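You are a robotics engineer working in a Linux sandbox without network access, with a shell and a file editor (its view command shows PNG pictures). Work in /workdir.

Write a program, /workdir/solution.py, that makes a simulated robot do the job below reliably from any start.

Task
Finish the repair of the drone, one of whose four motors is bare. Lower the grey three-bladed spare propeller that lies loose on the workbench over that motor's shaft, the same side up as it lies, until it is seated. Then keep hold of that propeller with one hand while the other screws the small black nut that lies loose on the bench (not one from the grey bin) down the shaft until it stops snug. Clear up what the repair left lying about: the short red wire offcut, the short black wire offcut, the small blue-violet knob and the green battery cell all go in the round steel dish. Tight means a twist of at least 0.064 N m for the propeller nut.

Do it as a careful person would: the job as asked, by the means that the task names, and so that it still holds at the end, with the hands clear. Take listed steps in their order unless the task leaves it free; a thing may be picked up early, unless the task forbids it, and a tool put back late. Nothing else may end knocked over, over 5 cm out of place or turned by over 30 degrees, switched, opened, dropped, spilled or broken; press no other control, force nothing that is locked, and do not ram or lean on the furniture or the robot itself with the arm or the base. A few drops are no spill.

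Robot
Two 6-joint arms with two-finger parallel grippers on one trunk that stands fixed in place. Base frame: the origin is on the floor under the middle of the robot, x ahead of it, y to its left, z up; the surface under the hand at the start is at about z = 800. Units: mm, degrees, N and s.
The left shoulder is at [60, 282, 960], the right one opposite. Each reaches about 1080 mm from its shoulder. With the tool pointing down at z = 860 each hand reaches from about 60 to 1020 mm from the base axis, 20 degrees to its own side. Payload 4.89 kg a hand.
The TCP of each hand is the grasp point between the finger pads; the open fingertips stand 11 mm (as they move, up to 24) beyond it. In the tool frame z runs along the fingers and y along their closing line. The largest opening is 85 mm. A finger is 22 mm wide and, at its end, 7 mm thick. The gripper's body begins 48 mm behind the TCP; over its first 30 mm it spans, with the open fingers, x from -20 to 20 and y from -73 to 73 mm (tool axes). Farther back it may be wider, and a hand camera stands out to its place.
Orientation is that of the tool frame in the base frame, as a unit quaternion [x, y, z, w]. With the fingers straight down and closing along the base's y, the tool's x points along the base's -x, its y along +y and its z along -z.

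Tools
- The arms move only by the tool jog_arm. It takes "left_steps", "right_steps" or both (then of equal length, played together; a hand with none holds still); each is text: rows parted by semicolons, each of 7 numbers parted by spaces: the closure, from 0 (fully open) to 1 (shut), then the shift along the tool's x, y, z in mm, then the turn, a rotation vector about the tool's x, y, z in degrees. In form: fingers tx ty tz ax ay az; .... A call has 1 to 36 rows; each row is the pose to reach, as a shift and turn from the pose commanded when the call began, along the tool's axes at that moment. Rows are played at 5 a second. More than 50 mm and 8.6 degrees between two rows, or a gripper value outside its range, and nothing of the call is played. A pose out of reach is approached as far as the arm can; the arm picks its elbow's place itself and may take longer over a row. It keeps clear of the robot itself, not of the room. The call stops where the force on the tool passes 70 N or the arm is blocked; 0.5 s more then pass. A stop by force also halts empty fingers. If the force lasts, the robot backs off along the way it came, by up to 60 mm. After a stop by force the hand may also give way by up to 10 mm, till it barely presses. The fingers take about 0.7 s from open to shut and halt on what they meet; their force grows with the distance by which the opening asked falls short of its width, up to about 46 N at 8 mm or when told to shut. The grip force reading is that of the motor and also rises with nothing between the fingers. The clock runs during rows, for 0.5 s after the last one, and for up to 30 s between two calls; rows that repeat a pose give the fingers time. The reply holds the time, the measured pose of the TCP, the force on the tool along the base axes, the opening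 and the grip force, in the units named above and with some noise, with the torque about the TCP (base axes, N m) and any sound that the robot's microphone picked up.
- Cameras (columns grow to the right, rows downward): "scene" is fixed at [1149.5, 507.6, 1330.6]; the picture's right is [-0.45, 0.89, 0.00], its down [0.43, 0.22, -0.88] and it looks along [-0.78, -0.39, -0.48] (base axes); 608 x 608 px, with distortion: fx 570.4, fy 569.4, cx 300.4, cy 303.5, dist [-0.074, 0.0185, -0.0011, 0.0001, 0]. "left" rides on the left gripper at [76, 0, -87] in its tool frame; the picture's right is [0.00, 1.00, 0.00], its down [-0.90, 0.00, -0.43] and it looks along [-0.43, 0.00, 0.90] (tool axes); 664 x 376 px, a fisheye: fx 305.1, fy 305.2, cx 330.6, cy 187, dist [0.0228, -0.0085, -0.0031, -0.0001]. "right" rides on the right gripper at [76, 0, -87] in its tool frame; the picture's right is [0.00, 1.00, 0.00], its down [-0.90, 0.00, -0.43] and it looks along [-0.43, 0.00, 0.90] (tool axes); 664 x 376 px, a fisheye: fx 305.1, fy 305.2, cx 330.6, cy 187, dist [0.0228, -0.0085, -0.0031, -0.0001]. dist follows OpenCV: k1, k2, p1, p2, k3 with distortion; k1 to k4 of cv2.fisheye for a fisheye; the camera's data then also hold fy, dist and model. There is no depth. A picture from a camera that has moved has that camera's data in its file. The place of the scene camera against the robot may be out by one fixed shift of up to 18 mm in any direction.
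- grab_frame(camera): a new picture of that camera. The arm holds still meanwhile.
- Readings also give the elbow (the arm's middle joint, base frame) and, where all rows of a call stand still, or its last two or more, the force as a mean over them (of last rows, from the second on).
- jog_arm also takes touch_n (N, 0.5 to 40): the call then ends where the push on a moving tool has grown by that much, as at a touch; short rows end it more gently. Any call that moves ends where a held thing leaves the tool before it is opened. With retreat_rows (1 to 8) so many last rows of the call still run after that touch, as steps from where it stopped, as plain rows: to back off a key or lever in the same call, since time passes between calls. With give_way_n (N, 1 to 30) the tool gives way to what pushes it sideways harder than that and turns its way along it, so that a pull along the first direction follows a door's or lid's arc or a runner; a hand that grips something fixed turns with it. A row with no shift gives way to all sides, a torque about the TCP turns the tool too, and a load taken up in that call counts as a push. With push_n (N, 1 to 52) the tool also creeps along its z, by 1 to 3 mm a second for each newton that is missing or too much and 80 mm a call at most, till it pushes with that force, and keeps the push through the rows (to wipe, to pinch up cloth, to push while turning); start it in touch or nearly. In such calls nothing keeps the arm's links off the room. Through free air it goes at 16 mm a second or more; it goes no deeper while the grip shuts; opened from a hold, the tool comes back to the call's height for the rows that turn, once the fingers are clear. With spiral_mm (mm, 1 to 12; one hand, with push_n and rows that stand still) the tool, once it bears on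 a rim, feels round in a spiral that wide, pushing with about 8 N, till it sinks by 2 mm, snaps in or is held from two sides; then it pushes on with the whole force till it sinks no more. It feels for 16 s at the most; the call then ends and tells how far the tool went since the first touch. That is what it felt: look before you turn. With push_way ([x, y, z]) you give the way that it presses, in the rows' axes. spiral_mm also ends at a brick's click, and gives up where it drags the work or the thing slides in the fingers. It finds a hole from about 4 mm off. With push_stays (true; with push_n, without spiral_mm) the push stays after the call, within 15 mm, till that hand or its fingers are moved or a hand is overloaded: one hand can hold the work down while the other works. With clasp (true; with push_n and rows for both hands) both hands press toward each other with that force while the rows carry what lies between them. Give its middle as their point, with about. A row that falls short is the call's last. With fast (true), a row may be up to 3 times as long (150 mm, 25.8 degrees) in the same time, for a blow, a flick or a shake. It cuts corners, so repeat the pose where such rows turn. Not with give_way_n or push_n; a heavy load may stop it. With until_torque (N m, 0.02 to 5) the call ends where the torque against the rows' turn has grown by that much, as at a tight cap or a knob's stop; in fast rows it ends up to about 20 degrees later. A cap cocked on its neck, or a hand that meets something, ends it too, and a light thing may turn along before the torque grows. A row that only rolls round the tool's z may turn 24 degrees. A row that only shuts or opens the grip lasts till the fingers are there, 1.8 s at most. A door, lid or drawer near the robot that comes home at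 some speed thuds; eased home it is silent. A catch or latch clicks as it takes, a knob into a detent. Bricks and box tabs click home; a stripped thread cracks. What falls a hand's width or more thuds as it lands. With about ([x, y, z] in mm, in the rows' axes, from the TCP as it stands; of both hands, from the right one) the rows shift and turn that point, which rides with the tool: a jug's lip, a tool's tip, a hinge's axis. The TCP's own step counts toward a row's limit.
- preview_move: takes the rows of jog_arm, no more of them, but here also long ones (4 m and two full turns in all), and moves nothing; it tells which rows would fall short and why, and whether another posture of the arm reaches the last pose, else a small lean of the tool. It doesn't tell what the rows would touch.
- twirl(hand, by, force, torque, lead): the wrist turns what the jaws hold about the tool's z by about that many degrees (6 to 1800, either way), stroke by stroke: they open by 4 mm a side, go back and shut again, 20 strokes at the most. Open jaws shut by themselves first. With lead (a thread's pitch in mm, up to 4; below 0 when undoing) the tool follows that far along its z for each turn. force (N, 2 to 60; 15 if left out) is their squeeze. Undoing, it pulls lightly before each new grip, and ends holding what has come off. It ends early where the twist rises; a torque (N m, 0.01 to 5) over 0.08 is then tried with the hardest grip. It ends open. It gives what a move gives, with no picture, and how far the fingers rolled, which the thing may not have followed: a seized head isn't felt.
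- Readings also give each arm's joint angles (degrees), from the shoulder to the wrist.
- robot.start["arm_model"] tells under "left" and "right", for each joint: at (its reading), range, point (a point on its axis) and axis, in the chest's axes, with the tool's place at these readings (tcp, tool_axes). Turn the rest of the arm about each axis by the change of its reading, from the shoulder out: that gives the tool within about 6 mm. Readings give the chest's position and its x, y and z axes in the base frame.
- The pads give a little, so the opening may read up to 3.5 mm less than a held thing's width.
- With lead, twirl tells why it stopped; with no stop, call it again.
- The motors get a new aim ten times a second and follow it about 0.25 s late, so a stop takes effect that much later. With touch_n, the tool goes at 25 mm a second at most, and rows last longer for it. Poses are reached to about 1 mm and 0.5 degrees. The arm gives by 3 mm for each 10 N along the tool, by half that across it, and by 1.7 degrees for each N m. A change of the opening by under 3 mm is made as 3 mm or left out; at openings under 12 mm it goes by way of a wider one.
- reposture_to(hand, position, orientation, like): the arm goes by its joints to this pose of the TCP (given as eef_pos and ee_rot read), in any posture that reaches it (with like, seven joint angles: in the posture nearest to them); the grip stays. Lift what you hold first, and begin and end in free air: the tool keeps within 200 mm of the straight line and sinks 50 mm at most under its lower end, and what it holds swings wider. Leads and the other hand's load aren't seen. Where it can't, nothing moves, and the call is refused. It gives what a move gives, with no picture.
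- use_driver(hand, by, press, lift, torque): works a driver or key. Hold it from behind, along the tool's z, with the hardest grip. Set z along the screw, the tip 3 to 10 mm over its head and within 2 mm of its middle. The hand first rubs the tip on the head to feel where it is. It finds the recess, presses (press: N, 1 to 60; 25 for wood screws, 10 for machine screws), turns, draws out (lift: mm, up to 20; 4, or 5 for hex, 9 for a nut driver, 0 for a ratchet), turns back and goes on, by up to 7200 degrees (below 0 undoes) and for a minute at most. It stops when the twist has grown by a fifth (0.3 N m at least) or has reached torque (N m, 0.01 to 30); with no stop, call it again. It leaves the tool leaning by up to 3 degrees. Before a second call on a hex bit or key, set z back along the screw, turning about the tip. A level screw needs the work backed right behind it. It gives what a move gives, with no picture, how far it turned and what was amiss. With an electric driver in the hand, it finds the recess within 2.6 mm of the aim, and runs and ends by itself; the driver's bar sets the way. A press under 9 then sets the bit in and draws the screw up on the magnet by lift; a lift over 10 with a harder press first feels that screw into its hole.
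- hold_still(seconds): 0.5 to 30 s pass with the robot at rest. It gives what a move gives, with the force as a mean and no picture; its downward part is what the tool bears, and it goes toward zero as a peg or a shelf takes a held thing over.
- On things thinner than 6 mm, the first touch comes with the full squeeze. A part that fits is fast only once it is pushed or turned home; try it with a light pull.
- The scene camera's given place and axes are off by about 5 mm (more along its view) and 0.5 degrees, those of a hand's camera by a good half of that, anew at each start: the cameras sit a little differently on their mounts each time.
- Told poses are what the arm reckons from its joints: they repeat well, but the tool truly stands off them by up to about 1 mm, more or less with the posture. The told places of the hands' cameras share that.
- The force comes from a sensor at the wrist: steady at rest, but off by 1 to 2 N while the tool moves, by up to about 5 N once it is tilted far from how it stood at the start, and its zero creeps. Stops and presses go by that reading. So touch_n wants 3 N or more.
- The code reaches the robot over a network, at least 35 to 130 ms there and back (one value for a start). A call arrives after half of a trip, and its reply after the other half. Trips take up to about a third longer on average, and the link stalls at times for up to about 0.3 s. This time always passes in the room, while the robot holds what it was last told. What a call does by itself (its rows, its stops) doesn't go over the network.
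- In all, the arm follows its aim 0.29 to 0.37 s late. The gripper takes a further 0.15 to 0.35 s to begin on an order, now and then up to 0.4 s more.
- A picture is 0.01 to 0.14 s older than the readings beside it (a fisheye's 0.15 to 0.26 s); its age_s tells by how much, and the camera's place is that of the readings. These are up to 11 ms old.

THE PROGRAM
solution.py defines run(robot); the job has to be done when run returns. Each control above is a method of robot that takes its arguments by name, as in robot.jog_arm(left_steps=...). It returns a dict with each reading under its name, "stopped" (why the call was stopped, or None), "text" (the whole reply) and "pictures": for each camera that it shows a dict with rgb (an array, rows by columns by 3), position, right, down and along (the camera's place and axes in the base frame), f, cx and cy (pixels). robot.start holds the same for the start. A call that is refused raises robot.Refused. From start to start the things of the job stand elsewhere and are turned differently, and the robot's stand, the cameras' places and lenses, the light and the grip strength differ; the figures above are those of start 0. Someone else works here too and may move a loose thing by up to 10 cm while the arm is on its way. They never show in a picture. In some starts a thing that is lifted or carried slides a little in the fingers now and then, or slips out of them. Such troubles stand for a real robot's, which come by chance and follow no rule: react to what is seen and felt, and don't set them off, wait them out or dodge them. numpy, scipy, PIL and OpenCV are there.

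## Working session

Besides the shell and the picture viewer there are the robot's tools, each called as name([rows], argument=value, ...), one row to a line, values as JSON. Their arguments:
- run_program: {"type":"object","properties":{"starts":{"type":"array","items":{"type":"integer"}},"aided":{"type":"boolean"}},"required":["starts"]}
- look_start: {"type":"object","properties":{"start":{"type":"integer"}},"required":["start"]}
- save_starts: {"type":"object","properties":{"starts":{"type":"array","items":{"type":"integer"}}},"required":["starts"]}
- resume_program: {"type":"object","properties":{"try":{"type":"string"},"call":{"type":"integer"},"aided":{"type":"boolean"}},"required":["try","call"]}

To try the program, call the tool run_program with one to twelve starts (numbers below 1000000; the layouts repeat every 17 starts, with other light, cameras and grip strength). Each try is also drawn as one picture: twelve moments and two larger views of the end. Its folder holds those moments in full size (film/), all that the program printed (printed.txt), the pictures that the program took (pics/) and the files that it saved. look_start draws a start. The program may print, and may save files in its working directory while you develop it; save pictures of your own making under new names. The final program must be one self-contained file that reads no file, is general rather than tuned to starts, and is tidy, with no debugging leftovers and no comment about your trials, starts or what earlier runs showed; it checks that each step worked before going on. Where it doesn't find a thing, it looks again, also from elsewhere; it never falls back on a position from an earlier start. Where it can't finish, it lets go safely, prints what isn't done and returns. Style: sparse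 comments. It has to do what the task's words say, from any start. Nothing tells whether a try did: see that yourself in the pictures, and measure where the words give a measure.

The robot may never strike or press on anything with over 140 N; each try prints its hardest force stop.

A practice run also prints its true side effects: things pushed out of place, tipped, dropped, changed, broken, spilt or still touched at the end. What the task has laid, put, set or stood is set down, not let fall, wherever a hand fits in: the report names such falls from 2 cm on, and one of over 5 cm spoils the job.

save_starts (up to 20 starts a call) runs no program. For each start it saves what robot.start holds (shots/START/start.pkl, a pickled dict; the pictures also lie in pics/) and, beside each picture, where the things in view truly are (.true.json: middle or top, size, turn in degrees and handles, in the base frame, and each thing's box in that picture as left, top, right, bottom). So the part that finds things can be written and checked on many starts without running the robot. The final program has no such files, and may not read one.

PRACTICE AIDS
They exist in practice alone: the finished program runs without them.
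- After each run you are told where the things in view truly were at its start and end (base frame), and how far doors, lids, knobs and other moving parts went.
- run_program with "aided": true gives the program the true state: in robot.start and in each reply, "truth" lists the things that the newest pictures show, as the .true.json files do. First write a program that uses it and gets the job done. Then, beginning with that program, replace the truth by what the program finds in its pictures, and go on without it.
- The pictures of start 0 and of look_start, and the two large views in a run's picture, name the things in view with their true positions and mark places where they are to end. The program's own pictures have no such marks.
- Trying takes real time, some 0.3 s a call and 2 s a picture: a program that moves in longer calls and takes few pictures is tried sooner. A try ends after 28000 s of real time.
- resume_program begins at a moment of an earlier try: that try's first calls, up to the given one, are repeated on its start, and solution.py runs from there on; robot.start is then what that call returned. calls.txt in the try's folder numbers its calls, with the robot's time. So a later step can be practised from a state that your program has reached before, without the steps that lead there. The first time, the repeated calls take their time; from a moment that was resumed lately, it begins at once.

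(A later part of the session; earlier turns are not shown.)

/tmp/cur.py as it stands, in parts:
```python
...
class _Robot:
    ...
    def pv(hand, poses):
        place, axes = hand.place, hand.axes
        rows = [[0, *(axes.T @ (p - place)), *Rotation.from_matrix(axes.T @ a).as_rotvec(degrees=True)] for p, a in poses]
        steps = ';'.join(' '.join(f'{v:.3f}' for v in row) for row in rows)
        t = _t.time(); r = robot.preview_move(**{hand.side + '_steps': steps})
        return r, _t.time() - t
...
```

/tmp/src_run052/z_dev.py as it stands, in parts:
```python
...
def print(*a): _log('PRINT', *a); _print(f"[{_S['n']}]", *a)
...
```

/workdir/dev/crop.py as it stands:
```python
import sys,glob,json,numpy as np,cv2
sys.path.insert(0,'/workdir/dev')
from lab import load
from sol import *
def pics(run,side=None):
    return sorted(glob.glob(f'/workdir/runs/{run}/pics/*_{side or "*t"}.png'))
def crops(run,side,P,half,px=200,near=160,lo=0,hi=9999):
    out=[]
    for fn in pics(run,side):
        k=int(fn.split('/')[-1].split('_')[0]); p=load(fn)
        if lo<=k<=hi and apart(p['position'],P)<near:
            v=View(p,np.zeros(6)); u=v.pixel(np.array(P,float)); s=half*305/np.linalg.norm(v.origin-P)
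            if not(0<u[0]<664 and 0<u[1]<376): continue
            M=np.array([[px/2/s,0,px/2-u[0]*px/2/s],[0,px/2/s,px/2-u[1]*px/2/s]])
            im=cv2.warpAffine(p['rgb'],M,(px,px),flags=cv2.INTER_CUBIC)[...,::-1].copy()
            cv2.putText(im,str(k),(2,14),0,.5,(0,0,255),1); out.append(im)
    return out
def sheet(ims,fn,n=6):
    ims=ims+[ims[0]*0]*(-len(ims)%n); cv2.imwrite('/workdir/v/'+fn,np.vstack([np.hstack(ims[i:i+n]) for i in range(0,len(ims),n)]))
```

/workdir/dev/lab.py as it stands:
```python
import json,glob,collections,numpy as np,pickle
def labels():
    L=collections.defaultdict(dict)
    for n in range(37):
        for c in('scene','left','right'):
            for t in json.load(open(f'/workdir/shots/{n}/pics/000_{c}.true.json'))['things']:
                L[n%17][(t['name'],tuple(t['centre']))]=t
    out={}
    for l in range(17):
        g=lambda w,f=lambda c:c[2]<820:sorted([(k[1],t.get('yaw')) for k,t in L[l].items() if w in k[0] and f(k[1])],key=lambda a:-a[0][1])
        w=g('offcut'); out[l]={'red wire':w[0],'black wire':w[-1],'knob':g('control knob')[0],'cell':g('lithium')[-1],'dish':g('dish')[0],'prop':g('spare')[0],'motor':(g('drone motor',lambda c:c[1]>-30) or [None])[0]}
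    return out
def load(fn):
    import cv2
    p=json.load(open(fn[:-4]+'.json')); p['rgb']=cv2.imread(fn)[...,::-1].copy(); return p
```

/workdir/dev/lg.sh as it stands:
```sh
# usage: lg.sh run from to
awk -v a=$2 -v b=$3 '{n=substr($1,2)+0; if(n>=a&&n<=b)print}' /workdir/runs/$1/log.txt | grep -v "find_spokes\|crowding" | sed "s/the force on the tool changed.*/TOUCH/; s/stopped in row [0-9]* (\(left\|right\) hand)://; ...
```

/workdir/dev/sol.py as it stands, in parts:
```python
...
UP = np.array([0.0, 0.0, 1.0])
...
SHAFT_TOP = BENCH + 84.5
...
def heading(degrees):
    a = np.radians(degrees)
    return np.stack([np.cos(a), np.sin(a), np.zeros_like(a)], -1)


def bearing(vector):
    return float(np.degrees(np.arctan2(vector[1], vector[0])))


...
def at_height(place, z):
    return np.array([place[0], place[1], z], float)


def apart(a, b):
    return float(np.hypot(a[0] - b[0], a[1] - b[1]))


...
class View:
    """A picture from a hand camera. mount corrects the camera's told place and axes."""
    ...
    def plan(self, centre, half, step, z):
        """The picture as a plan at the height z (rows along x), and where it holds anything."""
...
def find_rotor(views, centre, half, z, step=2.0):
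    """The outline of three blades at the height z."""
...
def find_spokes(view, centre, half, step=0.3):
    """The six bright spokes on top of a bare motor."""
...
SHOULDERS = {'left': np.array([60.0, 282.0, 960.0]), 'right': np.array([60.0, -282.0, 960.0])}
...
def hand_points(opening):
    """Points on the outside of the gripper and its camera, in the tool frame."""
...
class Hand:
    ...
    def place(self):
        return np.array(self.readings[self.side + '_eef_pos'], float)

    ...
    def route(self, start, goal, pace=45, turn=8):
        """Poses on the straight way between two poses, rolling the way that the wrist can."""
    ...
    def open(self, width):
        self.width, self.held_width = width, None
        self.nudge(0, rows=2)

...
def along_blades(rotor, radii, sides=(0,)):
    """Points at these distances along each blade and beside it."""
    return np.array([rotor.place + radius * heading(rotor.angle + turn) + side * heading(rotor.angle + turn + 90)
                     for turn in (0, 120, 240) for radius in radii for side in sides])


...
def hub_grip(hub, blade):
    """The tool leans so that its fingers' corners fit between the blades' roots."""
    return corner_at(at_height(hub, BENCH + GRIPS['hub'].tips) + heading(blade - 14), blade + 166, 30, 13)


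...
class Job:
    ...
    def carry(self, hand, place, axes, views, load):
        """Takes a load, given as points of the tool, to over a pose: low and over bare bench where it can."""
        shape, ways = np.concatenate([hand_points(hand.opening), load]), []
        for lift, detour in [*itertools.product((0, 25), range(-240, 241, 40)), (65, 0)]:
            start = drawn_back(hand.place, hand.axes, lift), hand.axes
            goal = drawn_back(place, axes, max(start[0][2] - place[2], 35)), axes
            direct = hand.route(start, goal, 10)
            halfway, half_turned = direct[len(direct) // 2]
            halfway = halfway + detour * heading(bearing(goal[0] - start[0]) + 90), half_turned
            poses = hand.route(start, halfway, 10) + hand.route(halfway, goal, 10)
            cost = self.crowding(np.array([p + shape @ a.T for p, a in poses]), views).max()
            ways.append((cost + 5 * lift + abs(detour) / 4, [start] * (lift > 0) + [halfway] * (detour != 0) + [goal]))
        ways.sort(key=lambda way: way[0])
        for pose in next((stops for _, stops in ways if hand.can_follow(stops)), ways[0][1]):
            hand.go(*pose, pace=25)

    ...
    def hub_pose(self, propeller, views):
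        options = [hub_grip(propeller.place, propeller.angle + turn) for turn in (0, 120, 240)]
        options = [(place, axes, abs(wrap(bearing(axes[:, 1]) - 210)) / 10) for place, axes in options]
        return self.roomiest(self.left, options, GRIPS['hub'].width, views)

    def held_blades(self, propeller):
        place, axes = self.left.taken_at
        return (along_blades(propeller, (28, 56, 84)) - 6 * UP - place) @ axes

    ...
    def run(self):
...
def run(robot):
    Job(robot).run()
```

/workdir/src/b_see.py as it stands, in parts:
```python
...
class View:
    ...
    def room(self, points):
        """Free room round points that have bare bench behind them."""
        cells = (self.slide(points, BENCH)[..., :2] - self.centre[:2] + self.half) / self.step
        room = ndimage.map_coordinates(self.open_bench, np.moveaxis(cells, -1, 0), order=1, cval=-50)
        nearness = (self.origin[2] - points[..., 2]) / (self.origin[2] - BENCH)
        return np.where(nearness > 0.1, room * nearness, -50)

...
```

run_program(starts=[522], aided=true)

```text
start 522: the program ran to its end; ended at 183 s after 108 calls; force stops 0; side effects: nut fr is still touched; picture: runs/053_start522/film.png
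truly, at the start (base frame, mm): drone motor middle [702.0, 27.0, 859.0], turned to 0.0 degrees (shut 0.0, open 360.0); clockwise spare propeller middle [372.0, 435.0, 805.0], turned 158.0 degrees; lithium cell middle [309.0, -16.0, 809.0], turned -27.0 degrees; steel parts dish middle [396.0, -252.0, 815.0], turned -165.0 degrees; control knob middle [474.0, -70.0, 810.0], turned 121.0 degrees; wire offcut middle [413.0, 20.0, 802.0], turned -130.0 degrees; wire offcut middle [533.0, -40.0, 802.0], turned 57.0 degrees; pitch stick middle [638.0, 314.0, 861.0], turned to 0.0 degrees (shut -28.0, open 28.0); deep kit box catch middle [585.0, -304.0, 854.0], turned to 90.0 degrees (shut 0.0, open 90.0); propeller nut middle [651.0, -160.0, 879.0], turned 180.0 degrees; radio power switch middle [634.0, 364.0, 846.0], slid to -0.0 (shut 0.0, open 8.0); throttle stick middle [626.0, 406.0, 858.0], turned to -28.0 degrees (shut -28.0, open 28.0); anticlockwise propeller middle [642.0, -147.0, 873.0], turned 180.0 degrees; arming switch middle [671.0, 422.0, 858.0], turned to -0.0 degrees (shut 0.0, open 40.0); drone motor middle [651.0, -160.0, 859.0], turned to -0.0 degrees (shut 0.0, open 360.0); deep kit box catch middle [551.0, -385.0, 854.0], turned to 90.0 degrees (shut 0.0, open 90.0)
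truly, at the end (base frame, mm): drone motor middle [702.0, 27.0, 859.0], turned to 2.3 degrees (shut 0.0, open 360.0); clockwise spare propeller middle [694.0, 13.0, 873.0], turned -55.0 degrees; lithium cell middle [309.0, -16.0, 809.0], turned -27.0 degrees; steel parts dish middle [396.0, -252.0, 815.0], turned -165.0 degrees; control knob middle [474.0, -70.0, 810.0], turned 121.0 degrees; wire offcut middle [413.0, 20.0, 802.0], turned -130.0 degrees; wire offcut middle [533.0, -40.0, 802.0], turned 57.0 degrees; propeller nut middle [552.0, 188.0, 849.0], turned -179.0 degrees; glass fuse middle [546.0, 250.0, 802.0], turned -90.0 degrees; masking tape middle [440.0, 170.0, 812.0], turned 180.0 degrees; test probe middle [666.0, 171.0, 805.0], turned 174.0 degrees; test probe middle [656.0, 115.0, 805.0], turned 177.0 degrees; pitch stick middle [650.0, 315.0, 861.0], turned to 0.0 degrees (shut -28.0, open 28.0); radio transmitter middle [648.0, 361.0, 821.0], turned -86.0 degrees; radio power switch middle [642.0, 365.0, 846.0], slid to 0.0 (shut 0.0, open 8.0); throttle stick middle [631.0, 406.0, 858.0], turned to -28.0 degrees (shut -28.0, open 28.0)
truly, parts that move: drone motor turns from 0 (shut) to 360 (open) degrees: 0 at the start, -1.1 to 2.3 on the way, 2.3 at the end; pitch stick turns from -28 (shut) to 28 (open) degrees: 0 at the start, 0 to 0 on the way, 0 at the end; deep kit box catch turns from 0 (shut) to 90 (open) degrees: 90 at the start, 90 to 90 on the way, 90 at the end; radio power switch slides from 0 (shut) to 8 (open) mm: -0 at the start, -0 to -0 on the way, 0 at the end; throttle stick turns from -28 (shut) to 28 (open) degrees: -28 at the start, -28 to -28 on the way, -28 at the end; arming switch turns from 0 (shut) to 40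 (open) degrees: -0 at the start, -0 to -0 on the way, -0 at the end; drone motor turns from 0 (shut) to 360 (open) degrees: -0 at the start, -0 to -0 on the way, -0 at the end; deep kit box catch turns from 0 (shut) to 90 (open) degrees: 90 at the start, 90 to 90 on the way, 90 at the end
```

```bash
cd /workdir && sh dev/lg.sh 053_start522 20 108 200
```

```text
[27 45s] calibrate left [-0.92  0.24 -0.33 -0.02 -0.03 -0.03] [702.01  27.06] n 3 res 0.12
[27 45s] agreed (motor) -> S([702.01  27.06 867.5 ] a57 s3.00)
[35 54s]   l  [702.2, 27.2, 924.9] F [0.1, 0.0, 0.1] op 85.1
[41 60s] find_shaft_top () -> S([701.6   27.25 884.5 ] a0 s0.52)
[41 60s] find_shaft_top () -> S([702.52  26.55 884.5 ] a0 s0.52)
[41 60s] find_shaft_top () -> S([702.14  27.78 884.5 ] a0 s0.39)
[41 60s] find_shaft_top () -> S([701.97  27.37 884.5 ] a0 s0.50)
[41 60s] find_shaft_top () -> S([701.5   27.36 884.5 ] a0 s0.43)
[41 60s] find_shaft_top () -> S([702.12  27.12 884.5 ] a0 s0.64)
[41 60s] calibrate left [-0.93  0.2  -1.77 -0.04  0.   -0.09] [701.98  27.2 ] n 12 res 0.62
[41 60s] find_rotor () -> S([375.54 420.69 805.  ] a58 s0.57)
[41 60s] find_rotor () -> S([719.52 438.87 805.  ] a42 s0.40)
[41 60s] find_rotor () -> S([424.28  81.53 805.  ] a12 s0.20)
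[41 60s] find_rotor () -> S([783.77 197.43 805.  ] a60 s0.36)
[45 73s] find_rotor () -> S([373.67 419.37 805.  ] a60 s0.58)
[45 73s] find_rotor () -> S([373.67 419.42 805.  ] a59 s0.57)
[48 80s] find_rotor () -> S([374.57 418.49 805.  ] a59 s0.52)
[52 89s] TRUTH [('hium cell', 635, 515, 813, -90.0, 11), ('hium cell', 635, 542, 813, -90.0, 11)]
[52 89s] find_rotor () -> S([373.18 419.94 805.  ] a58 s0.47)
[52 89s] find_hub () -> S([374.05 419.55 808.  ] a0 s0.52)
[52 89s] find_hub () -> S([373.25 419.15 808.  ] a0 s0.35)
[52 89s] find_hub () -> S([373.3  419.04 808.  ] a0 s0.41)
[52 89s] agreed (propeller) -> S([373.53 419.24 808.  ] a58 s3.00)
[53 89s] roomiest () -> ([375.29 418.75 828.39],yaw-16/lean30)
[55 100s]   l  [399.3, 412.1, 871.8] F [0.0, -1.3, -0.1] op 25.9
[56 100s] find_hub () -> S([373.73 418.53 808.  ] a0 s0.37)
[57 102s]   l t8 [378.7, 417.9, 835.2] F [0.0, -1.0, 0.0] op 25.9
[58 104s]   l t8 [375.3, 418.8, 832.1] F [0.1, -1.5, 0.1] op 25.9
[59 105s]   l t6 [375.4, 419.1, 828.9] F [0.0, -1.5, 0.1] op 25.9
[60 107s]   l  [375.4, 419.1, 829.0] F [0.3, -1.5, 0.2] op 13.1
[61 109s]   l  [375.5, 418.8, 863.0] F [-0.1, -1.0, -0.8] op 13.1
[61 109s] carry from [375.5 418.8 863. ]
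[63 114s]   l  [509.1, 242.4, 864.4] F [0.0, 0.9, 0.0] op 13.1
[64 117s]   l  [567.3, 39.3, 862.6] F [0.2, 1.5, 0.3] op 13.1
[64 117s] carry to [567.3  39.3 862.6]
[65 119s]   l  [567.5, 39.0, 923.7] F [0.2, 0.7, 0.1] op 13.1
[66 121s]   l  [637.9, 9.1, 923.3] F [0.0, 1.5, 0.5] op 13.1
[67 121s] TRUTH [('propeller', 631, -6, 899, -52.0, 2)]
[67 121s] find_hub () -> S([638.97   8.37 902.3 ] a0 s0.73)
[67 121s] aim_hub () -> [-9.03 -0.36 18.81]
[68 124s]   l  [700.3, 29.0, 920.0] F [0.0, 0.9, 0.7] op 13.1
[69 125s]   l t8 [700.2, 27.9, 915.9] F [0.1, 1.0, 0.3] op 13.1
[70 130s]   l t6 [700.6, 27.9, 898.5] F [0.1, 0.9, 2.5] op 13.1
[70 130s] lower_onto_shaft () -> 14.80
[71 131s]   l  [700.6, 27.9, 898.2] F [0.2, 0.9, 6.4] op 13.1
[72 132s]   l  [700.7, 27.9, 898.2] F [0.0, 1.2, 10.5] op 13.1
[73 133s]   l  [700.9, 27.9, 898.1] F [-0.3, 1.1, 16.0] op 13.1
[74 134s]   l  [700.7, 27.9, 898.0] F [0.5, 1.2, 19.4] op 12.8
[75 135s]   l  [700.8, 27.9, 898.0] F [-1.2, 1.5, 25.1] op 12.8
[76 136s]   l  [700.7, 27.9, 897.9] F [-0.9, 1.8, 28.1] op 12.8
[77 137s]   l  [700.5, 28.6, 897.0] F [-2.8, 2.7, 32.2] op 12.8 heard: snap
[78 139s]   l  [700.8, 28.4, 897.1] F [0.8, 0.6, 6.8] op 12.8
[79 141s]   l  [700.8, 28.5, 897.1] F [0.5, 0.8, 0.5] op 25.6
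[84 146s] TRUTH [('propeller', 694, 13, 873, -55.0, 0)]
[87 148s] find_rotor () -> S([702.74  27.83 873.  ] a85 s0.38)
[87 148s] find_shaft_top () -> S([702.08  27.22 884.5 ] a0 s0.59)
[87 148s] find_shaft_top () -> S([701.7   27.24 884.5 ] a0 s0.50)
[87 148s] attempt (fit the propeller,propeller) -> True
[97 164s] agreed (nut) -> S([520.    -0.19 802.  ] a24 s3.00)
[98 164s] roomiest () -> ([520.    -0.19 826.11],yaw-60/lean0)
[100 170s]   l  [519.9, 0.6, 876.4] F [0.2, -0.1, 0.3] op 20.3
[102 173s]   l t8 [520.2, -0.1, 833.5] F [0.1, 0.1, 0.1] op 20.3
[103 174s]   l t8 [520.5, -0.0, 829.6] F [0.0, 0.1, 0.1] op 20.3
[104 176s]   l t6 [520.4, -0.2, 826.2] F [0.0, -0.1, 0.4] op 20.3
[105 178s]   l  [520.5, -0.2, 826.3] F [0.3, -0.2, 0.4] op 8.0
[106 180s]   l  [519.9, -0.5, 871.1] F [0.1, 0.0, -0.4] op 8.0
[106 180s] open_spot () -> [551.89 187.23 800.  ]
[106 180s] carry from [519.9  -0.5 871.1]
[108 183s]   l  [551.6, 187.2, 871.8] F [0.4, -0.2, -0.1] op 8.0
[108 183s] carry to [551.6 187.2 871.8]
```

View /workdir/runs/053_start522/film.png

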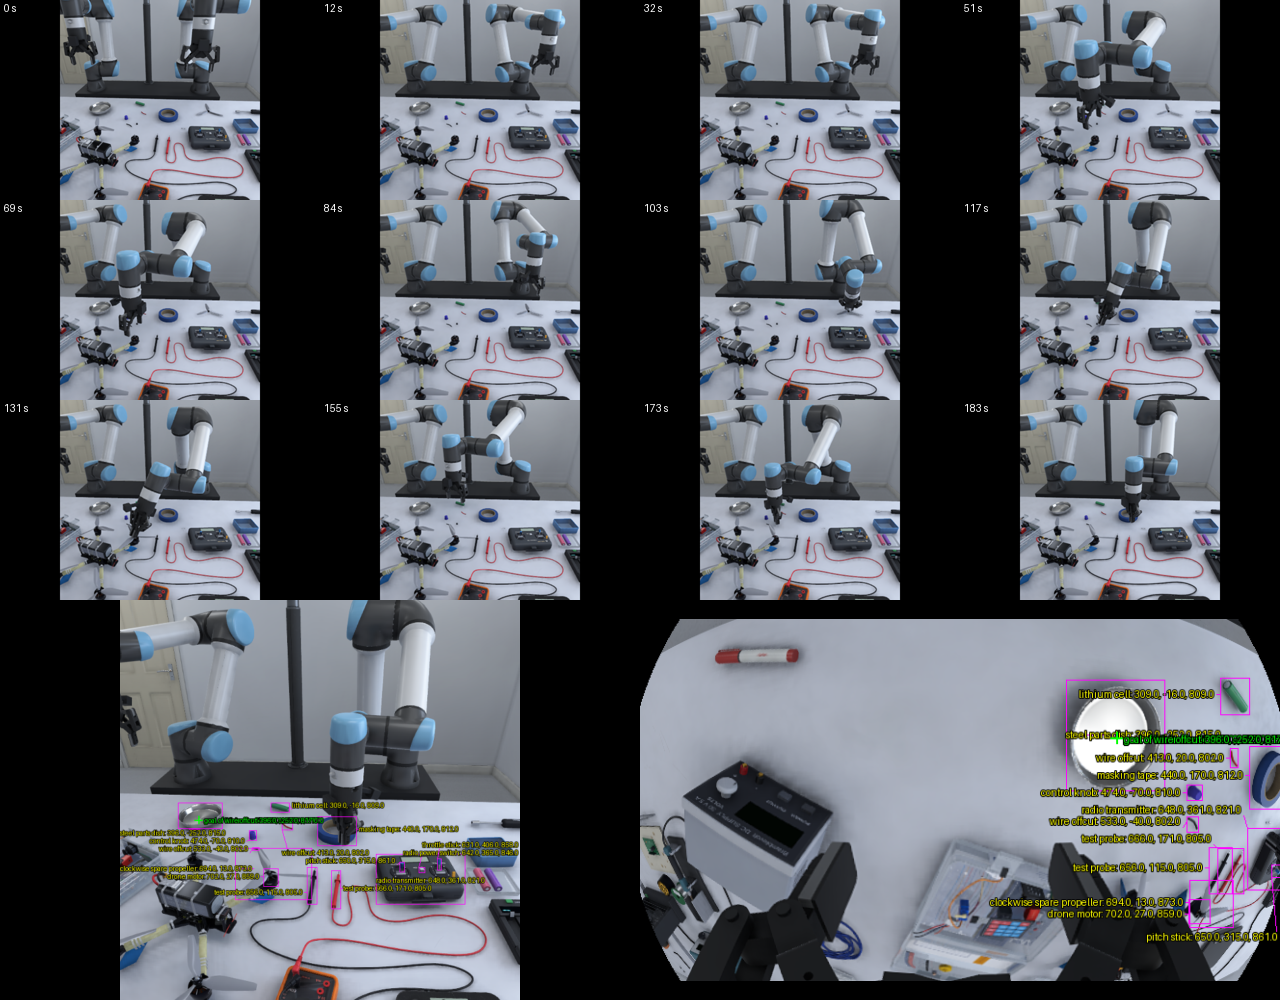

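```bash
cd /workdir && cp /tmp/final_052.py dev/sol.py && python3 - <<'E'
import sys; sys.path.insert(0,'/workdir/dev')
from crop import *
out=[]
for fn in pics('053_start522','left'):
    p=load(fn); v=View(p,np.zeros(6))
    im,seen=v.plan(np.array([600,330,0]),150,1.0,842)
    if seen.mean()>0.5 and apart(v.origin,[620,340])<480:
        im=np.clip(im*seen[...,None],0,255).astype(np.uint8)[...,::-1].copy()
        for x in (570,600,650): cv2.line(im,(0,x-450),(300,x-450),(0,255,255),1)
        cv2.putText(im,fn.split('/')[-1][:3],(2,14),0,.5,(0,0,255),1); out.append(im)
sheet(out,'a.png',5)
E
sed -n 50,68p runs/053_start522/calls.txt; ls runs/053_start522/pics | grep left.png | tr '\n' ' '
```

```text
50 86.7 s jog_arm
51 88.7 s jog_arm
52 88.8 s grab_frame
53 95.4 s preview_move
54 97.4 s jog_arm
55 99.7 s jog_arm
56 99.8 s grab_frame
57 102.5 s jog_arm
58 103.8 s jog_arm
59 105.2 s jog_arm
60 107.1 s jog_arm
61 109.2 s jog_arm
62 111.7 s preview_move
63 114.5 s jog_arm
64 117.2 s jog_arm
65 119.1 s jog_arm
66 121.2 s jog_arm
67 121.3 s grab_frame
68 124.1 s jog_arm
000_left.png 003_left.png 006_left.png 008_left.png 010_left.png 024_left.png 028_left.png 033_left.png 037_left.png 043_left.png 049_left.png 054_left.png 058_left.png 063_left.png 068_left.png 082_left.png 103_left.png 106_left.png 110_left.png 113_left.png 118_left.png 122_left.png 
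```

View /workdir/v/a.png

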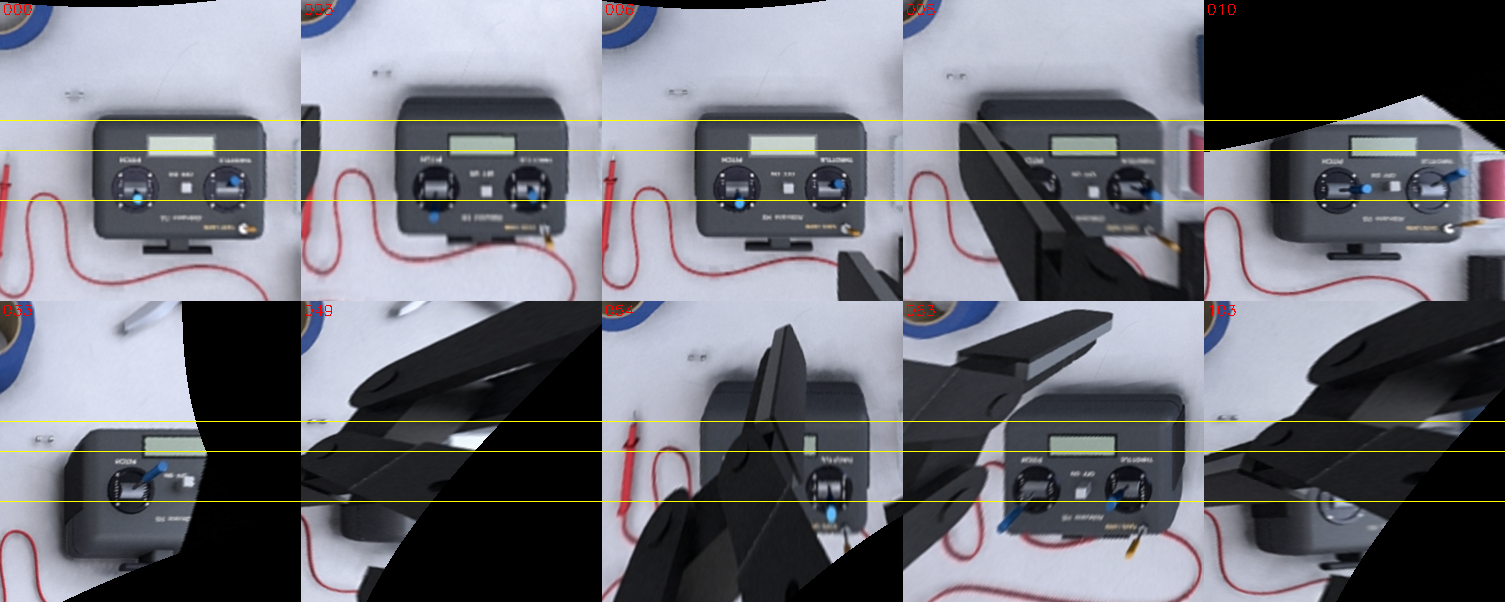

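```bash
cd /workdir && cat > dev/diffs.py <<'E'
import sys,glob,cv2,numpy as np
out=[]
for r in sorted(sum((glob.glob(f'/workdir/runs/{a}_*') for a in sys.argv[1:]),[])):
    f=sorted(glob.glob(r+'/film/*.png')); a,b=[cv2.GaussianBlur(cv2.imread(x).astype(np.float32),(0,0),0.8) for x in (f[0],f[-1])]
    b*=np.median(a[300:],axis=(0,1))/np.median(b[300:],axis=(0,1))
    d=np.abs(a-b).max(2); g=np.repeat(a.mean(2)[...,None],3,2)*0.7+40
    g[d>35]=(0,0,255); g=g[260:520].astype(np.uint8).copy(); g=cv2.resize(g,None,fx=.66,fy=.66,interpolation=cv2.INTER_AREA)
    cv2.putText(g,r[-3:],(2,14),0,.5,(0,255,255),2); out.append(g)
out+=[out[0]*0]*(-len(out)%4)
cv2.imwrite('/workdir/v/a.png',np.vstack([np.hstack(out[i:i+4]) for i in range(0,len(out),4)]))
E
python3 dev/diffs.py 051 052
```

```text
(no output)
```

View /workdir/v/a.png

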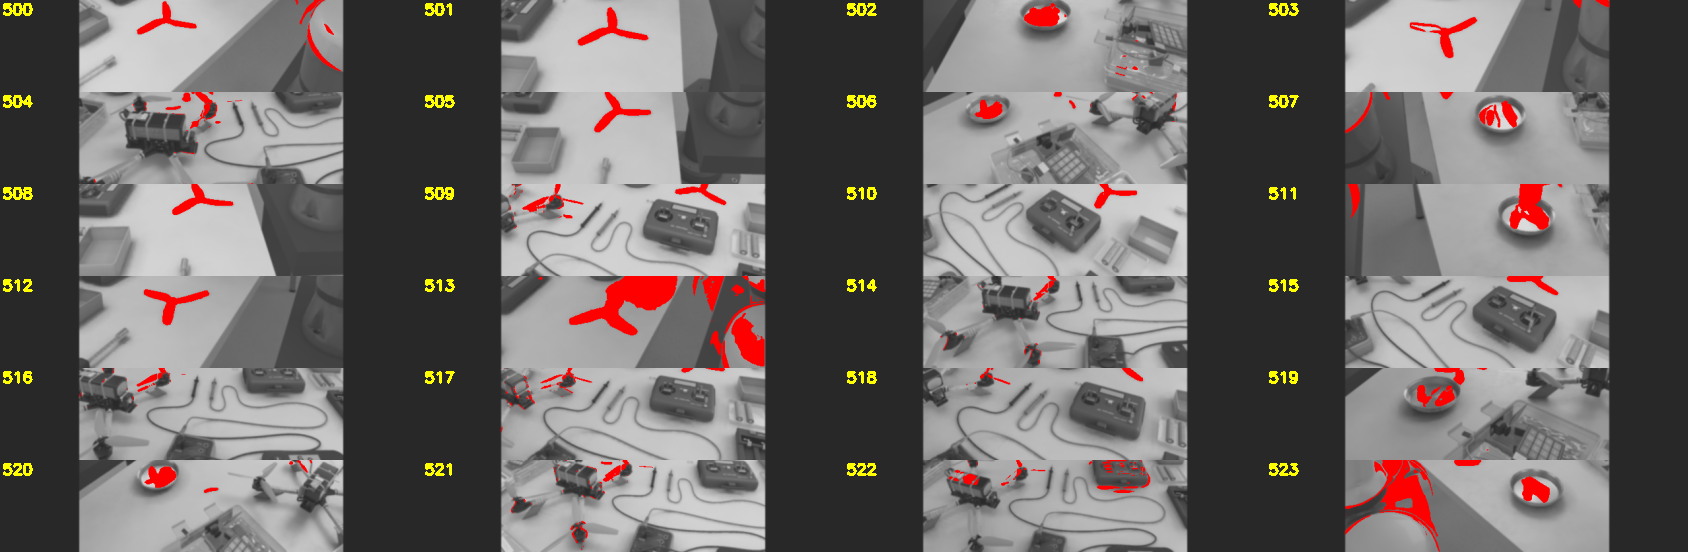

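```bash
cd /workdir && python3 -c "
import cv2;print(cv2.imread('runs/052_start522/film/00_0s.png').shape)" && sed -i 's/g=g\[260:520\].astype(np.uint8).copy(); g=cv2.resize(g,None,fx=.66,fy=.66,interpolation=cv2.INTER_AREA)/g=g[:,g.shape[1]\/\/2-g.shape[0]\/\/2:g.shape[1]\/\/2+g.shape[0]\/\/2].astype(np.uint8).copy(); g=cv2.resize(g,(300,300),interpolation=cv2.INTER_AREA)[60:]/; s/%4)/%6)/; s/i+4/i+6/; s/len(out),4/len(out),6/' dev/diffs.py && python3 dev/diffs.py 051 052
```

```text
(400, 640, 3)
```

View /workdir/v/a.png

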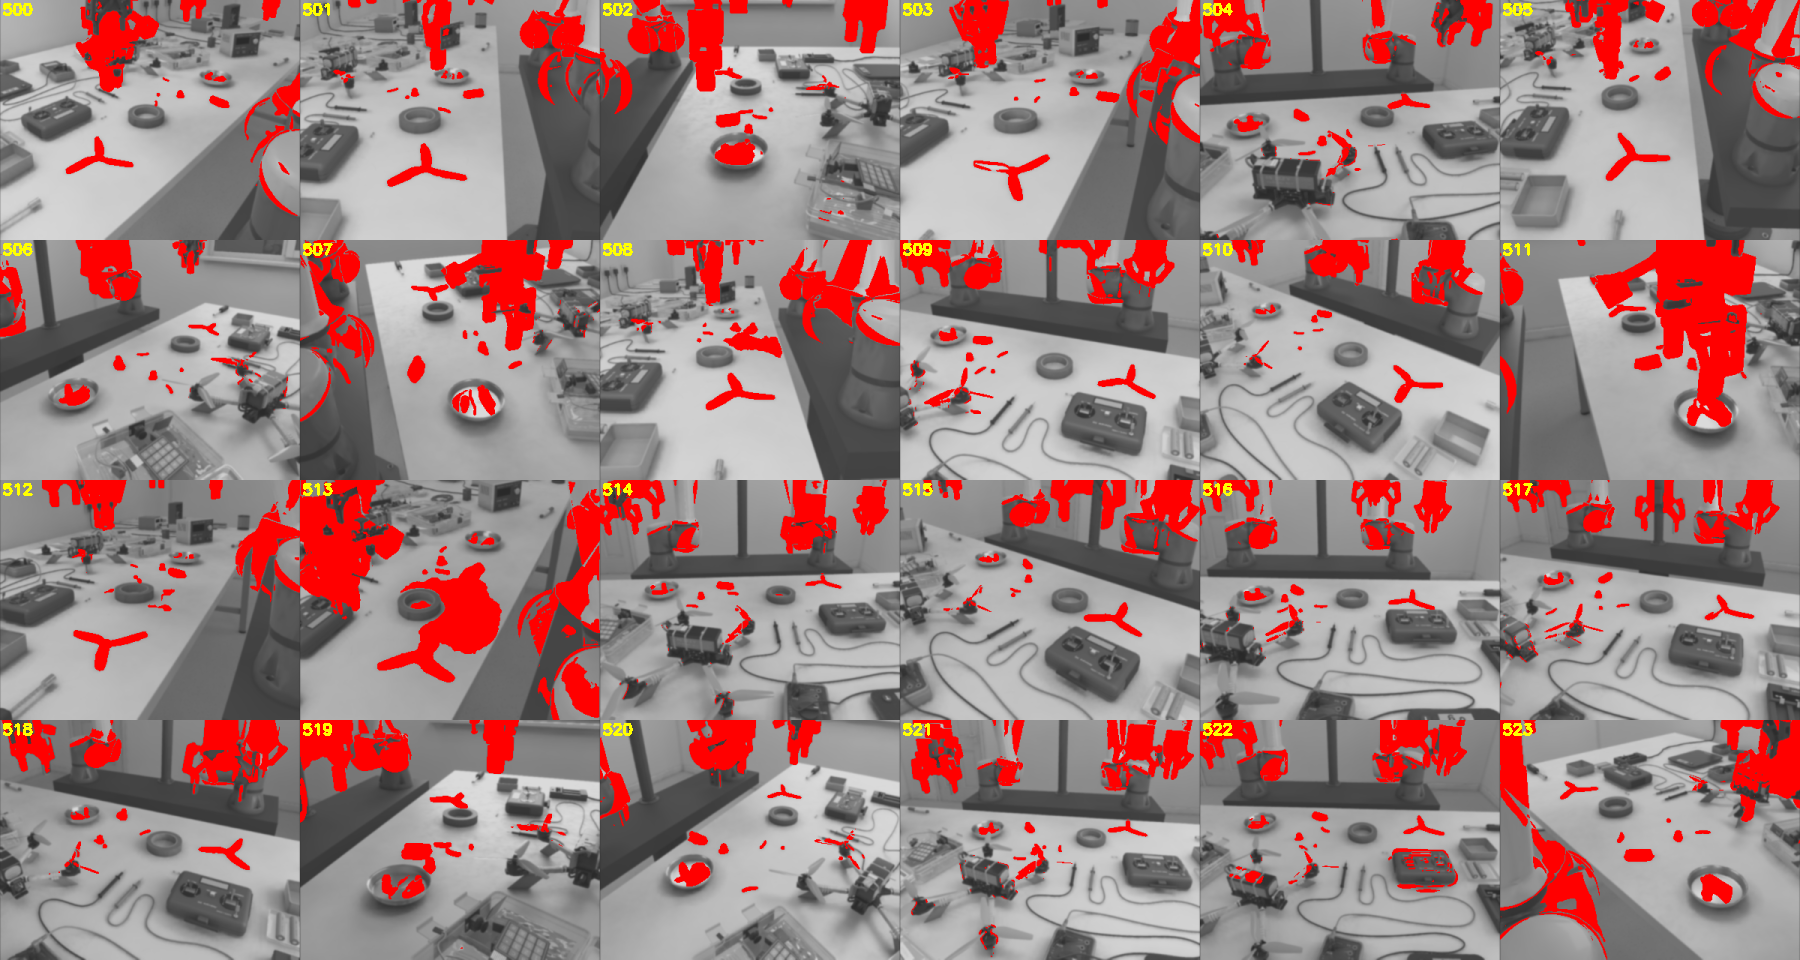

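```bash
cd /workdir && nproc && python3 - <<'E'
import json
for n in (0,5,12):
  seen=set()
  for c in('scene','left','right'):
    for t in json.load(open(f'/workdir/shots/{n}/pics/000_{c}.true.json'))['things']:
        if t['name'] not in seen and 250<t['centre'][0]<720 and -60<t['centre'][1]<600 and n==12 or (n!=12 and any(w in t['name'] for w in('transmitter','tape')) and t['name'] not in seen):
            seen.add(t['name']); print(n,t['name'],t['centre'],t.get('size'),t.get('yaw'))
E
```

```text
2
5 masking tape [440.0, 220.0, 812.0] [112.0, 112.0, 25.0] -180.0
12 drone motor [702.0, 27.0, 859.0] None None
12 clockwise spare propeller [372.0, 435.0, 805.0] [157.0, 148.0, 10.0] 158.0
12 lithium cell [309.0, -16.0, 809.0] [18.0, 65.0, 18.0] -27.0
12 wire offcut [413.0, 20.0, 802.0] [41.0, 10.0, 5.0] -130.0
12 pitch stick [638.0, 314.0, 861.0] None None
12 radio power switch [634.0, 364.0, 846.0] None None
12 throttle stick [626.0, 406.0, 858.0] None None
12 arming switch [671.0, 422.0, 858.0] None None
12 radio transmitter [640.0, 360.0, 821.0] [176.0, 146.0, 42.0] -90.0
```

```bash
cd /workdir && cat > dev/carrysim.py <<'E'
import sys,glob,json,pickle,numpy as np,importlib
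sys.path.insert(0,'/workdir/dev')
from lab import load,labels
from sol import *
T={}
for n in range(37):
    for c in('scene','left','right'):
        for t in json.load(open(f'/workdir/shots/{n}/pics/000_{c}.true.json'))['things']:
            if t['name'] in('masking tape','radio transmitter'): T.setdefault(n%17,{})[t['name']]=t
L=labels()
def state(run):
    fs=sorted(glob.glob(run+'/pics/*t.png')); fs=[f for f in fs if not f.split('/')[-1].startswith('000')]
    V=[View(load(f),np.zeros(6)) for f in fs[:30]]
    lay=int(run.split('start')[1])%17
    over=V[:7]; rest=V[7:]
    k=max(i for i,v in enumerate(rest) if abs(v.origin[2]-1012)<3 and i<12)+1
    mv=rest[max(k-6,0):k]; pv=[v for v in rest[k:k+7] if v.origin[2]>1030][:3]
    m=find_spokes(mv[-1],mv[-1].centre,60,0.6); p=find_rotor([pv[0]],np.array(L[lay]['prop'][0]),60,805,2.0)
    for v in over+mv+pv: v.open_bench; v.__dict__.pop('tint',None); v.picture=None
    return lay,over,mv,pv,m,p
if __name__=='__main__':
    S={}
    for r in sorted(glob.glob('/workdir/runs/051_*')+glob.glob('/workdir/runs/052_*')):
        S[r[-3:]]=s=state(r); print(r[-3:],s[0],s[4].place.round(),s[5].place.round(),round(s[5].angle),round(s[5].score,2),{k[:5]:v['centre'] for k,v in T.get(s[0],{}).items()},flush=True)
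    pickle.dump(S,open('/tmp/carry.pkl','wb'))
E
time python3 dev/carrysim.py
```

```text
500 7 [802.  29. 868.] [507. 402. 805.] 80 0.63 {'maski': [540.0, 170.0, 812.0], 'radio': [740.0, 360.0, 821.0]}
501 8 [753.  78. 868.] [433. 418. 805.] 45 0.58 {'radio': [690.0, 410.0, 821.0]}
502 9 [705. -26. 868.] [356. 309. 805.] 82 0.6 {'maski': [440.0, 120.0, 812.0]}
503 10 [754.  31. 868.] [410. 371. 805.] 5 0.44 {'radio': [690.0, 360.0, 821.0], 'maski': [490.0, 170.0, 812.0]}
504 11 [749.  24. 868.] [361. 333. 805.] 52 0.64 {'radio': [690.0, 360.0, 821.0]}
505 12 [701.  29. 868.] [374. 423. 805.] 60 0.57 {'radio': [640.0, 360.0, 821.0]}
506 13 [803.  28. 868.] [523. 417. 805.] 88 0.58 {'maski': [540.0, 170.0, 812.0]}
507 14 [700. -22. 868.] [469. 329. 805.] 22 0.51 {}
508 15 [700.  29. 868.] [359. 362. 805.] 45 0.61 {'radio': [640.0, 360.0, 821.0], 'maski': [440.0, 170.0, 812.0]}
509 16 [754.  77. 868.] [482. 442. 805.] 58 0.63 {}
510 0 [750.  76. 868.] [474. 439. 805.] 2 0.56 {'maski': [490.0, 220.0, 812.0]}
511 1 [802.  77. 868.] [529. 392. 805.] 102 0.57 {'maski': [540.0, 220.0, 812.0]}
512 2 [752.  29. 868.] [418. 441. 805.] 110 0.51 {'maski': [490.0, 170.0, 812.0]}
513 3 [751. -24. 868.] [394. 279. 805.] 45 0.62 {'maski': [490.0, 120.0, 812.0], 'radio': [690.0, 310.0, 821.0]}
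514 4 [703. -21. 868.] [309. 341. 805.] 45 0.6 {}
515 5 [703.  74. 868.] [422. 371. 805.] 70 0.61 {'maski': [440.0, 220.0, 812.0]}
516 6 [752.  26. 868.] [477. 387. 805.] 48 0.6 {'radio': [690.0, 360.0, 821.0]}
517 7 [801.  29. 868.] [508. 403. 805.] 80 0.62 {'maski': [540.0, 170.0, 812.0], 'radio': [740.0, 360.0, 821.0]}
518 8 [753.  79. 868.] [434. 422. 805.] 48 0.56 {'radio': [690.0, 410.0, 821.0]}
519 9 [703. -22. 868.] [358. 312. 805.] 80 0.6 {'maski': [440.0, 120.0, 812.0]}
520 10 [754.  25. 868.] [394. 374. 805.] 0 0.49 {'radio': [690.0, 360.0, 821.0], 'maski': [490.0, 170.0, 812.0]}
521 11 [752.  24. 868.] [362. 329. 805.] 52 0.63 {'radio': [690.0, 360.0, 821.0]}
522 12 [701.  27. 868.] [374. 421. 805.] 60 0.58 {'radio': [640.0, 360.0, 821.0]}
523 13 [800.  23. 868.] [515. 415. 805.] 85 0.57 {'maski': [540.0, 170.0, 812.0]}
real	2m27.059s
user	2m17.697s
sys	0m11.738s
```

```bash
cd /workdir && cat > dev/carryev.py <<'E'
import sys,pickle,numpy as np
sys.path.insert(0,'/workdir/dev')
from sol import *
S=pickle.load(open('/tmp/carry.pkl','rb'))
class R: start={}
def setpose(j,p,a,op): j.left.readings.update(left_eef_pos=p,left_ee_rot=Rotation.from_matrix(a).as_quat(),left_opening=op)
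def ev(k,jit=0,rng=None):
    lay,over,mv,pv,m,p=S[k]
    if jit: p=p._replace(place=p.place+np.r_[rng.uniform(-jit,jit,2),0],angle=p.angle+rng.uniform(-15,15))
    j=Job(R); h=j.left; h.overviews=over; j.shaft=at_height(m.place,SHAFT_TOP); j.motor_views=mv
    h.can_travel=h.can_follow=lambda *a:True
    p=p._replace(place=at_height(p.place,808))
    pl,ax=j.hub_pose(p,pv); h.taken_at=(pl,ax); setpose(j,pl+35*UP,ax,13)
    before=j.shaft+120*heading(bearing(-j.shaft)); place,axes=hub_grip(before,bearing(SHOULDERS['right']-j.shaft)+120)
    path=[]
    def go(q,a,**k): path.extend(h.route((h.place,h.axes),(q,a),4,2)); setpose(j,q,a,13)
    h.go=go
    j.carry(h,place,axes,pv+mv,j.held_blades(p))
    body=np.concatenate([(along_blades(p,range(10,91,8),(-6,6))-7*UP-pl)@ax,hand_points(13)])
    P=np.array([q+body@a.T for q,a in path])
    o=np.array([round(m.place[0]/50)*50,round((m.place[1]-25)/50)*50])
    tape=o+[-260,170]; tx=o+[-60,360]
    def sd(d): d=np.stack(d,-1); return np.linalg.norm(np.maximum(d,0),axis=-1)+np.minimum(d.max(-1),0)
    c1=sd([np.abs(P[...,0]-tx[0]+13)-60,np.abs(P[...,1]-tx[1])-88,P[...,2]-842]).min()
    c2=sd([np.linalg.norm(P[...,:2]-tape,axis=-1)-56,P[...,2]-825]).min()
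    c3=sd([np.abs(P[...,0]-tx[0]-10)-35,np.abs(P[...,1]-tx[1])-70,P[...,2]-878]).min()
    return k,lay,'lift %.0f'%(max(q[2] for q,_ in path)-pl[2]),'tx %.0f tape %.0f sticks %.0f'%(c1,c2,c3),c1
if __name__=='__main__':
    for k in S: print(*ev(k)[:4],flush=True)
E
time python3 dev/carryev.py
```

```text
500 7 lift 35 tx 87 tape 12 sticks 135
501 8 lift 35 tx 117 tape 11 sticks 165
502 9 lift 60 tx 19 tape 36 sticks 40
503 10 lift 35 tx 118 tape 15 sticks 162
504 11 lift 35 tx 146 tape 12 sticks 169
505 12 lift 100 tx 78 tape 76 sticks 105
506 13 lift 100 tx 54 tape 76 sticks 37
507 14 lift 60 tx 11 tape 36 sticks 38
508 15 lift 60 tx 19 tape 36 sticks 14
509 16 lift 100 tx 70 tape 76 sticks 91
510 0 lift 35 tx -6 tape 11 sticks 17
511 1 lift 35 tx 52 tape 11 sticks 100
512 2 lift 60 tx 21 tape 36 sticks 41
513 3 lift 60 tx 31 tape 36 sticks 43
514 4 lift 35 tx 131 tape 11 sticks 155
515 5 lift 35 tx 21 tape 11 sticks 28
516 6 lift 35 tx 11 tape 11 sticks 31
517 7 lift 35 tx 86 tape 11 sticks 134
518 8 lift 60 tx 21 tape 36 sticks 35
519 9 lift 60 tx 35 tape 36 sticks 54
520 10 lift 35 tx 133 tape 11 sticks 166
521 11 lift 35 tx 143 tape 11 sticks 168
522 12 lift 35 tx -6 tape 11 sticks 29
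523 13 lift 100 tx 59 tape 76 sticks 42
real	0m17.994s
user	0m16.315s
sys	0m1.598s
```

```bash
cd /workdir && python3 - <<'E'
import sys; sys.path.insert(0,'/workdir/dev')
from carryev import *
out=[]
for k in ('522','510','505','506'):
  lay,over,mv,pv,m,p=S[k]
  for z in (837,862):
    x,y=np.meshgrid(np.arange(250,800,1.5),np.arange(-80,520,1.5),indexing='ij'); P=np.stack([x,y,x*0+z],-1)
    r=np.max([v.room(P) for v in over+mv+pv],0)
    im=np.full(r.shape+(3,),255,np.uint8); im[r<6]=(150,255,150); im[r<3]=(0,255,255); im[r<1]=(0,150,255); im[r<-1]=(0,0,255); im[r<-4]=(0,0,120)
    cv2.putText(im,f'{k} z{z}',(2,14),0,.5,(0,0,0),1); out.append(im)
cv2.imwrite('v/a.png',np.vstack([np.hstack(out[i::2]) for i in (0,1)]))
E
```

```text
(no output)
```

View /workdir/v/a.png

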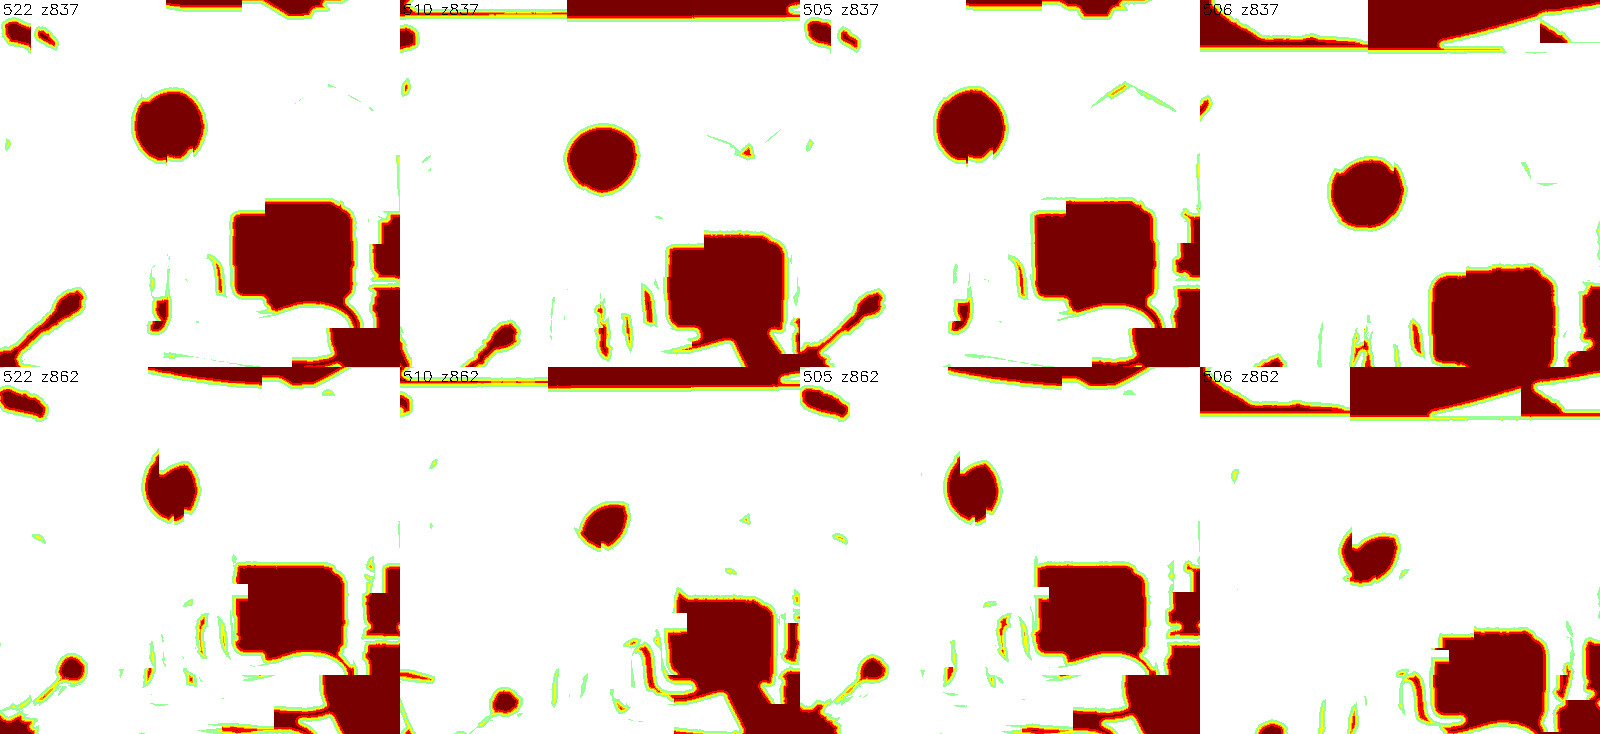

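```bash
cd /workdir && cat > /tmp/ev2.py <<'E'
import sys; sys.path.insert(0,'/workdir/dev')
from carryev import *
import collections
rng=np.random.default_rng(0); res=[ev(k,j,rng) for k in S for j in (0,25,25,60)]
print(collections.Counter(r[2] for r in res)); print([(r[0],r[2],r[3]) for r in res if r[4]<8])
E
for w in 5 2 1.5; do sed "s/cost + 5 \* lift/cost + $w * lift/" /tmp/final_052.py > dev/sol.py; echo w $w; python3 /tmp/ev2.py; done
```

```text
w 5
Counter({'lift 35': 61, 'lift 60': 25, 'lift 100': 10})
[('500', 'lift 35', 'tx -6 tape 11 sticks 29'), ('502', 'lift 35', 'tx -3 tape 11 sticks 17'), ('503', 'lift 35', 'tx 3 tape 11 sticks 48'), ('507', 'lift 35', 'tx -6 tape 11 sticks 29'), ('508', 'lift 35', 'tx 2 tape 11 sticks 24'), ('508', 'lift 35', 'tx -1 tape 11 sticks 49'), ('509', 'lift 35', 'tx -6 tape 11 sticks 24'), ('510', 'lift 35', 'tx -6 tape 11 sticks 17'), ('510', 'lift 35', 'tx -6 tape 11 sticks 37'), ('510', 'lift 35', 'tx 0 tape 11 sticks 50'), ('511', 'lift 35', 'tx 3 tape 11 sticks 53'), ('511', 'lift 35', 'tx 4 tape 11 sticks 54'), ('512', 'lift 35', 'tx -6 tape 11 sticks 43'), ('512', 'lift 35', 'tx -6 tape 11 sticks 37'), ('512', 'lift 35', 'tx -6 tape 11 sticks 32'), ('515', 'lift 35', 'tx -6 tape 11 sticks 8'), ('515', 'lift 35', 'tx -3 tape 11 sticks 45'), ('519', 'lift 35', 'tx 8 tape 11 sticks 58'), ('522', 'lift 35', 'tx -6 tape 11 sticks 29'), ('522', 'lift 35', 'tx -3 tape 11 sticks 35')]
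w 2
Counter({'lift 100': 68, 'lift 60': 16, 'lift 35': 12})
[]
w 1.5
Counter({'lift 100': 77, 'lift 60': 10, 'lift 35': 9})
[]
```

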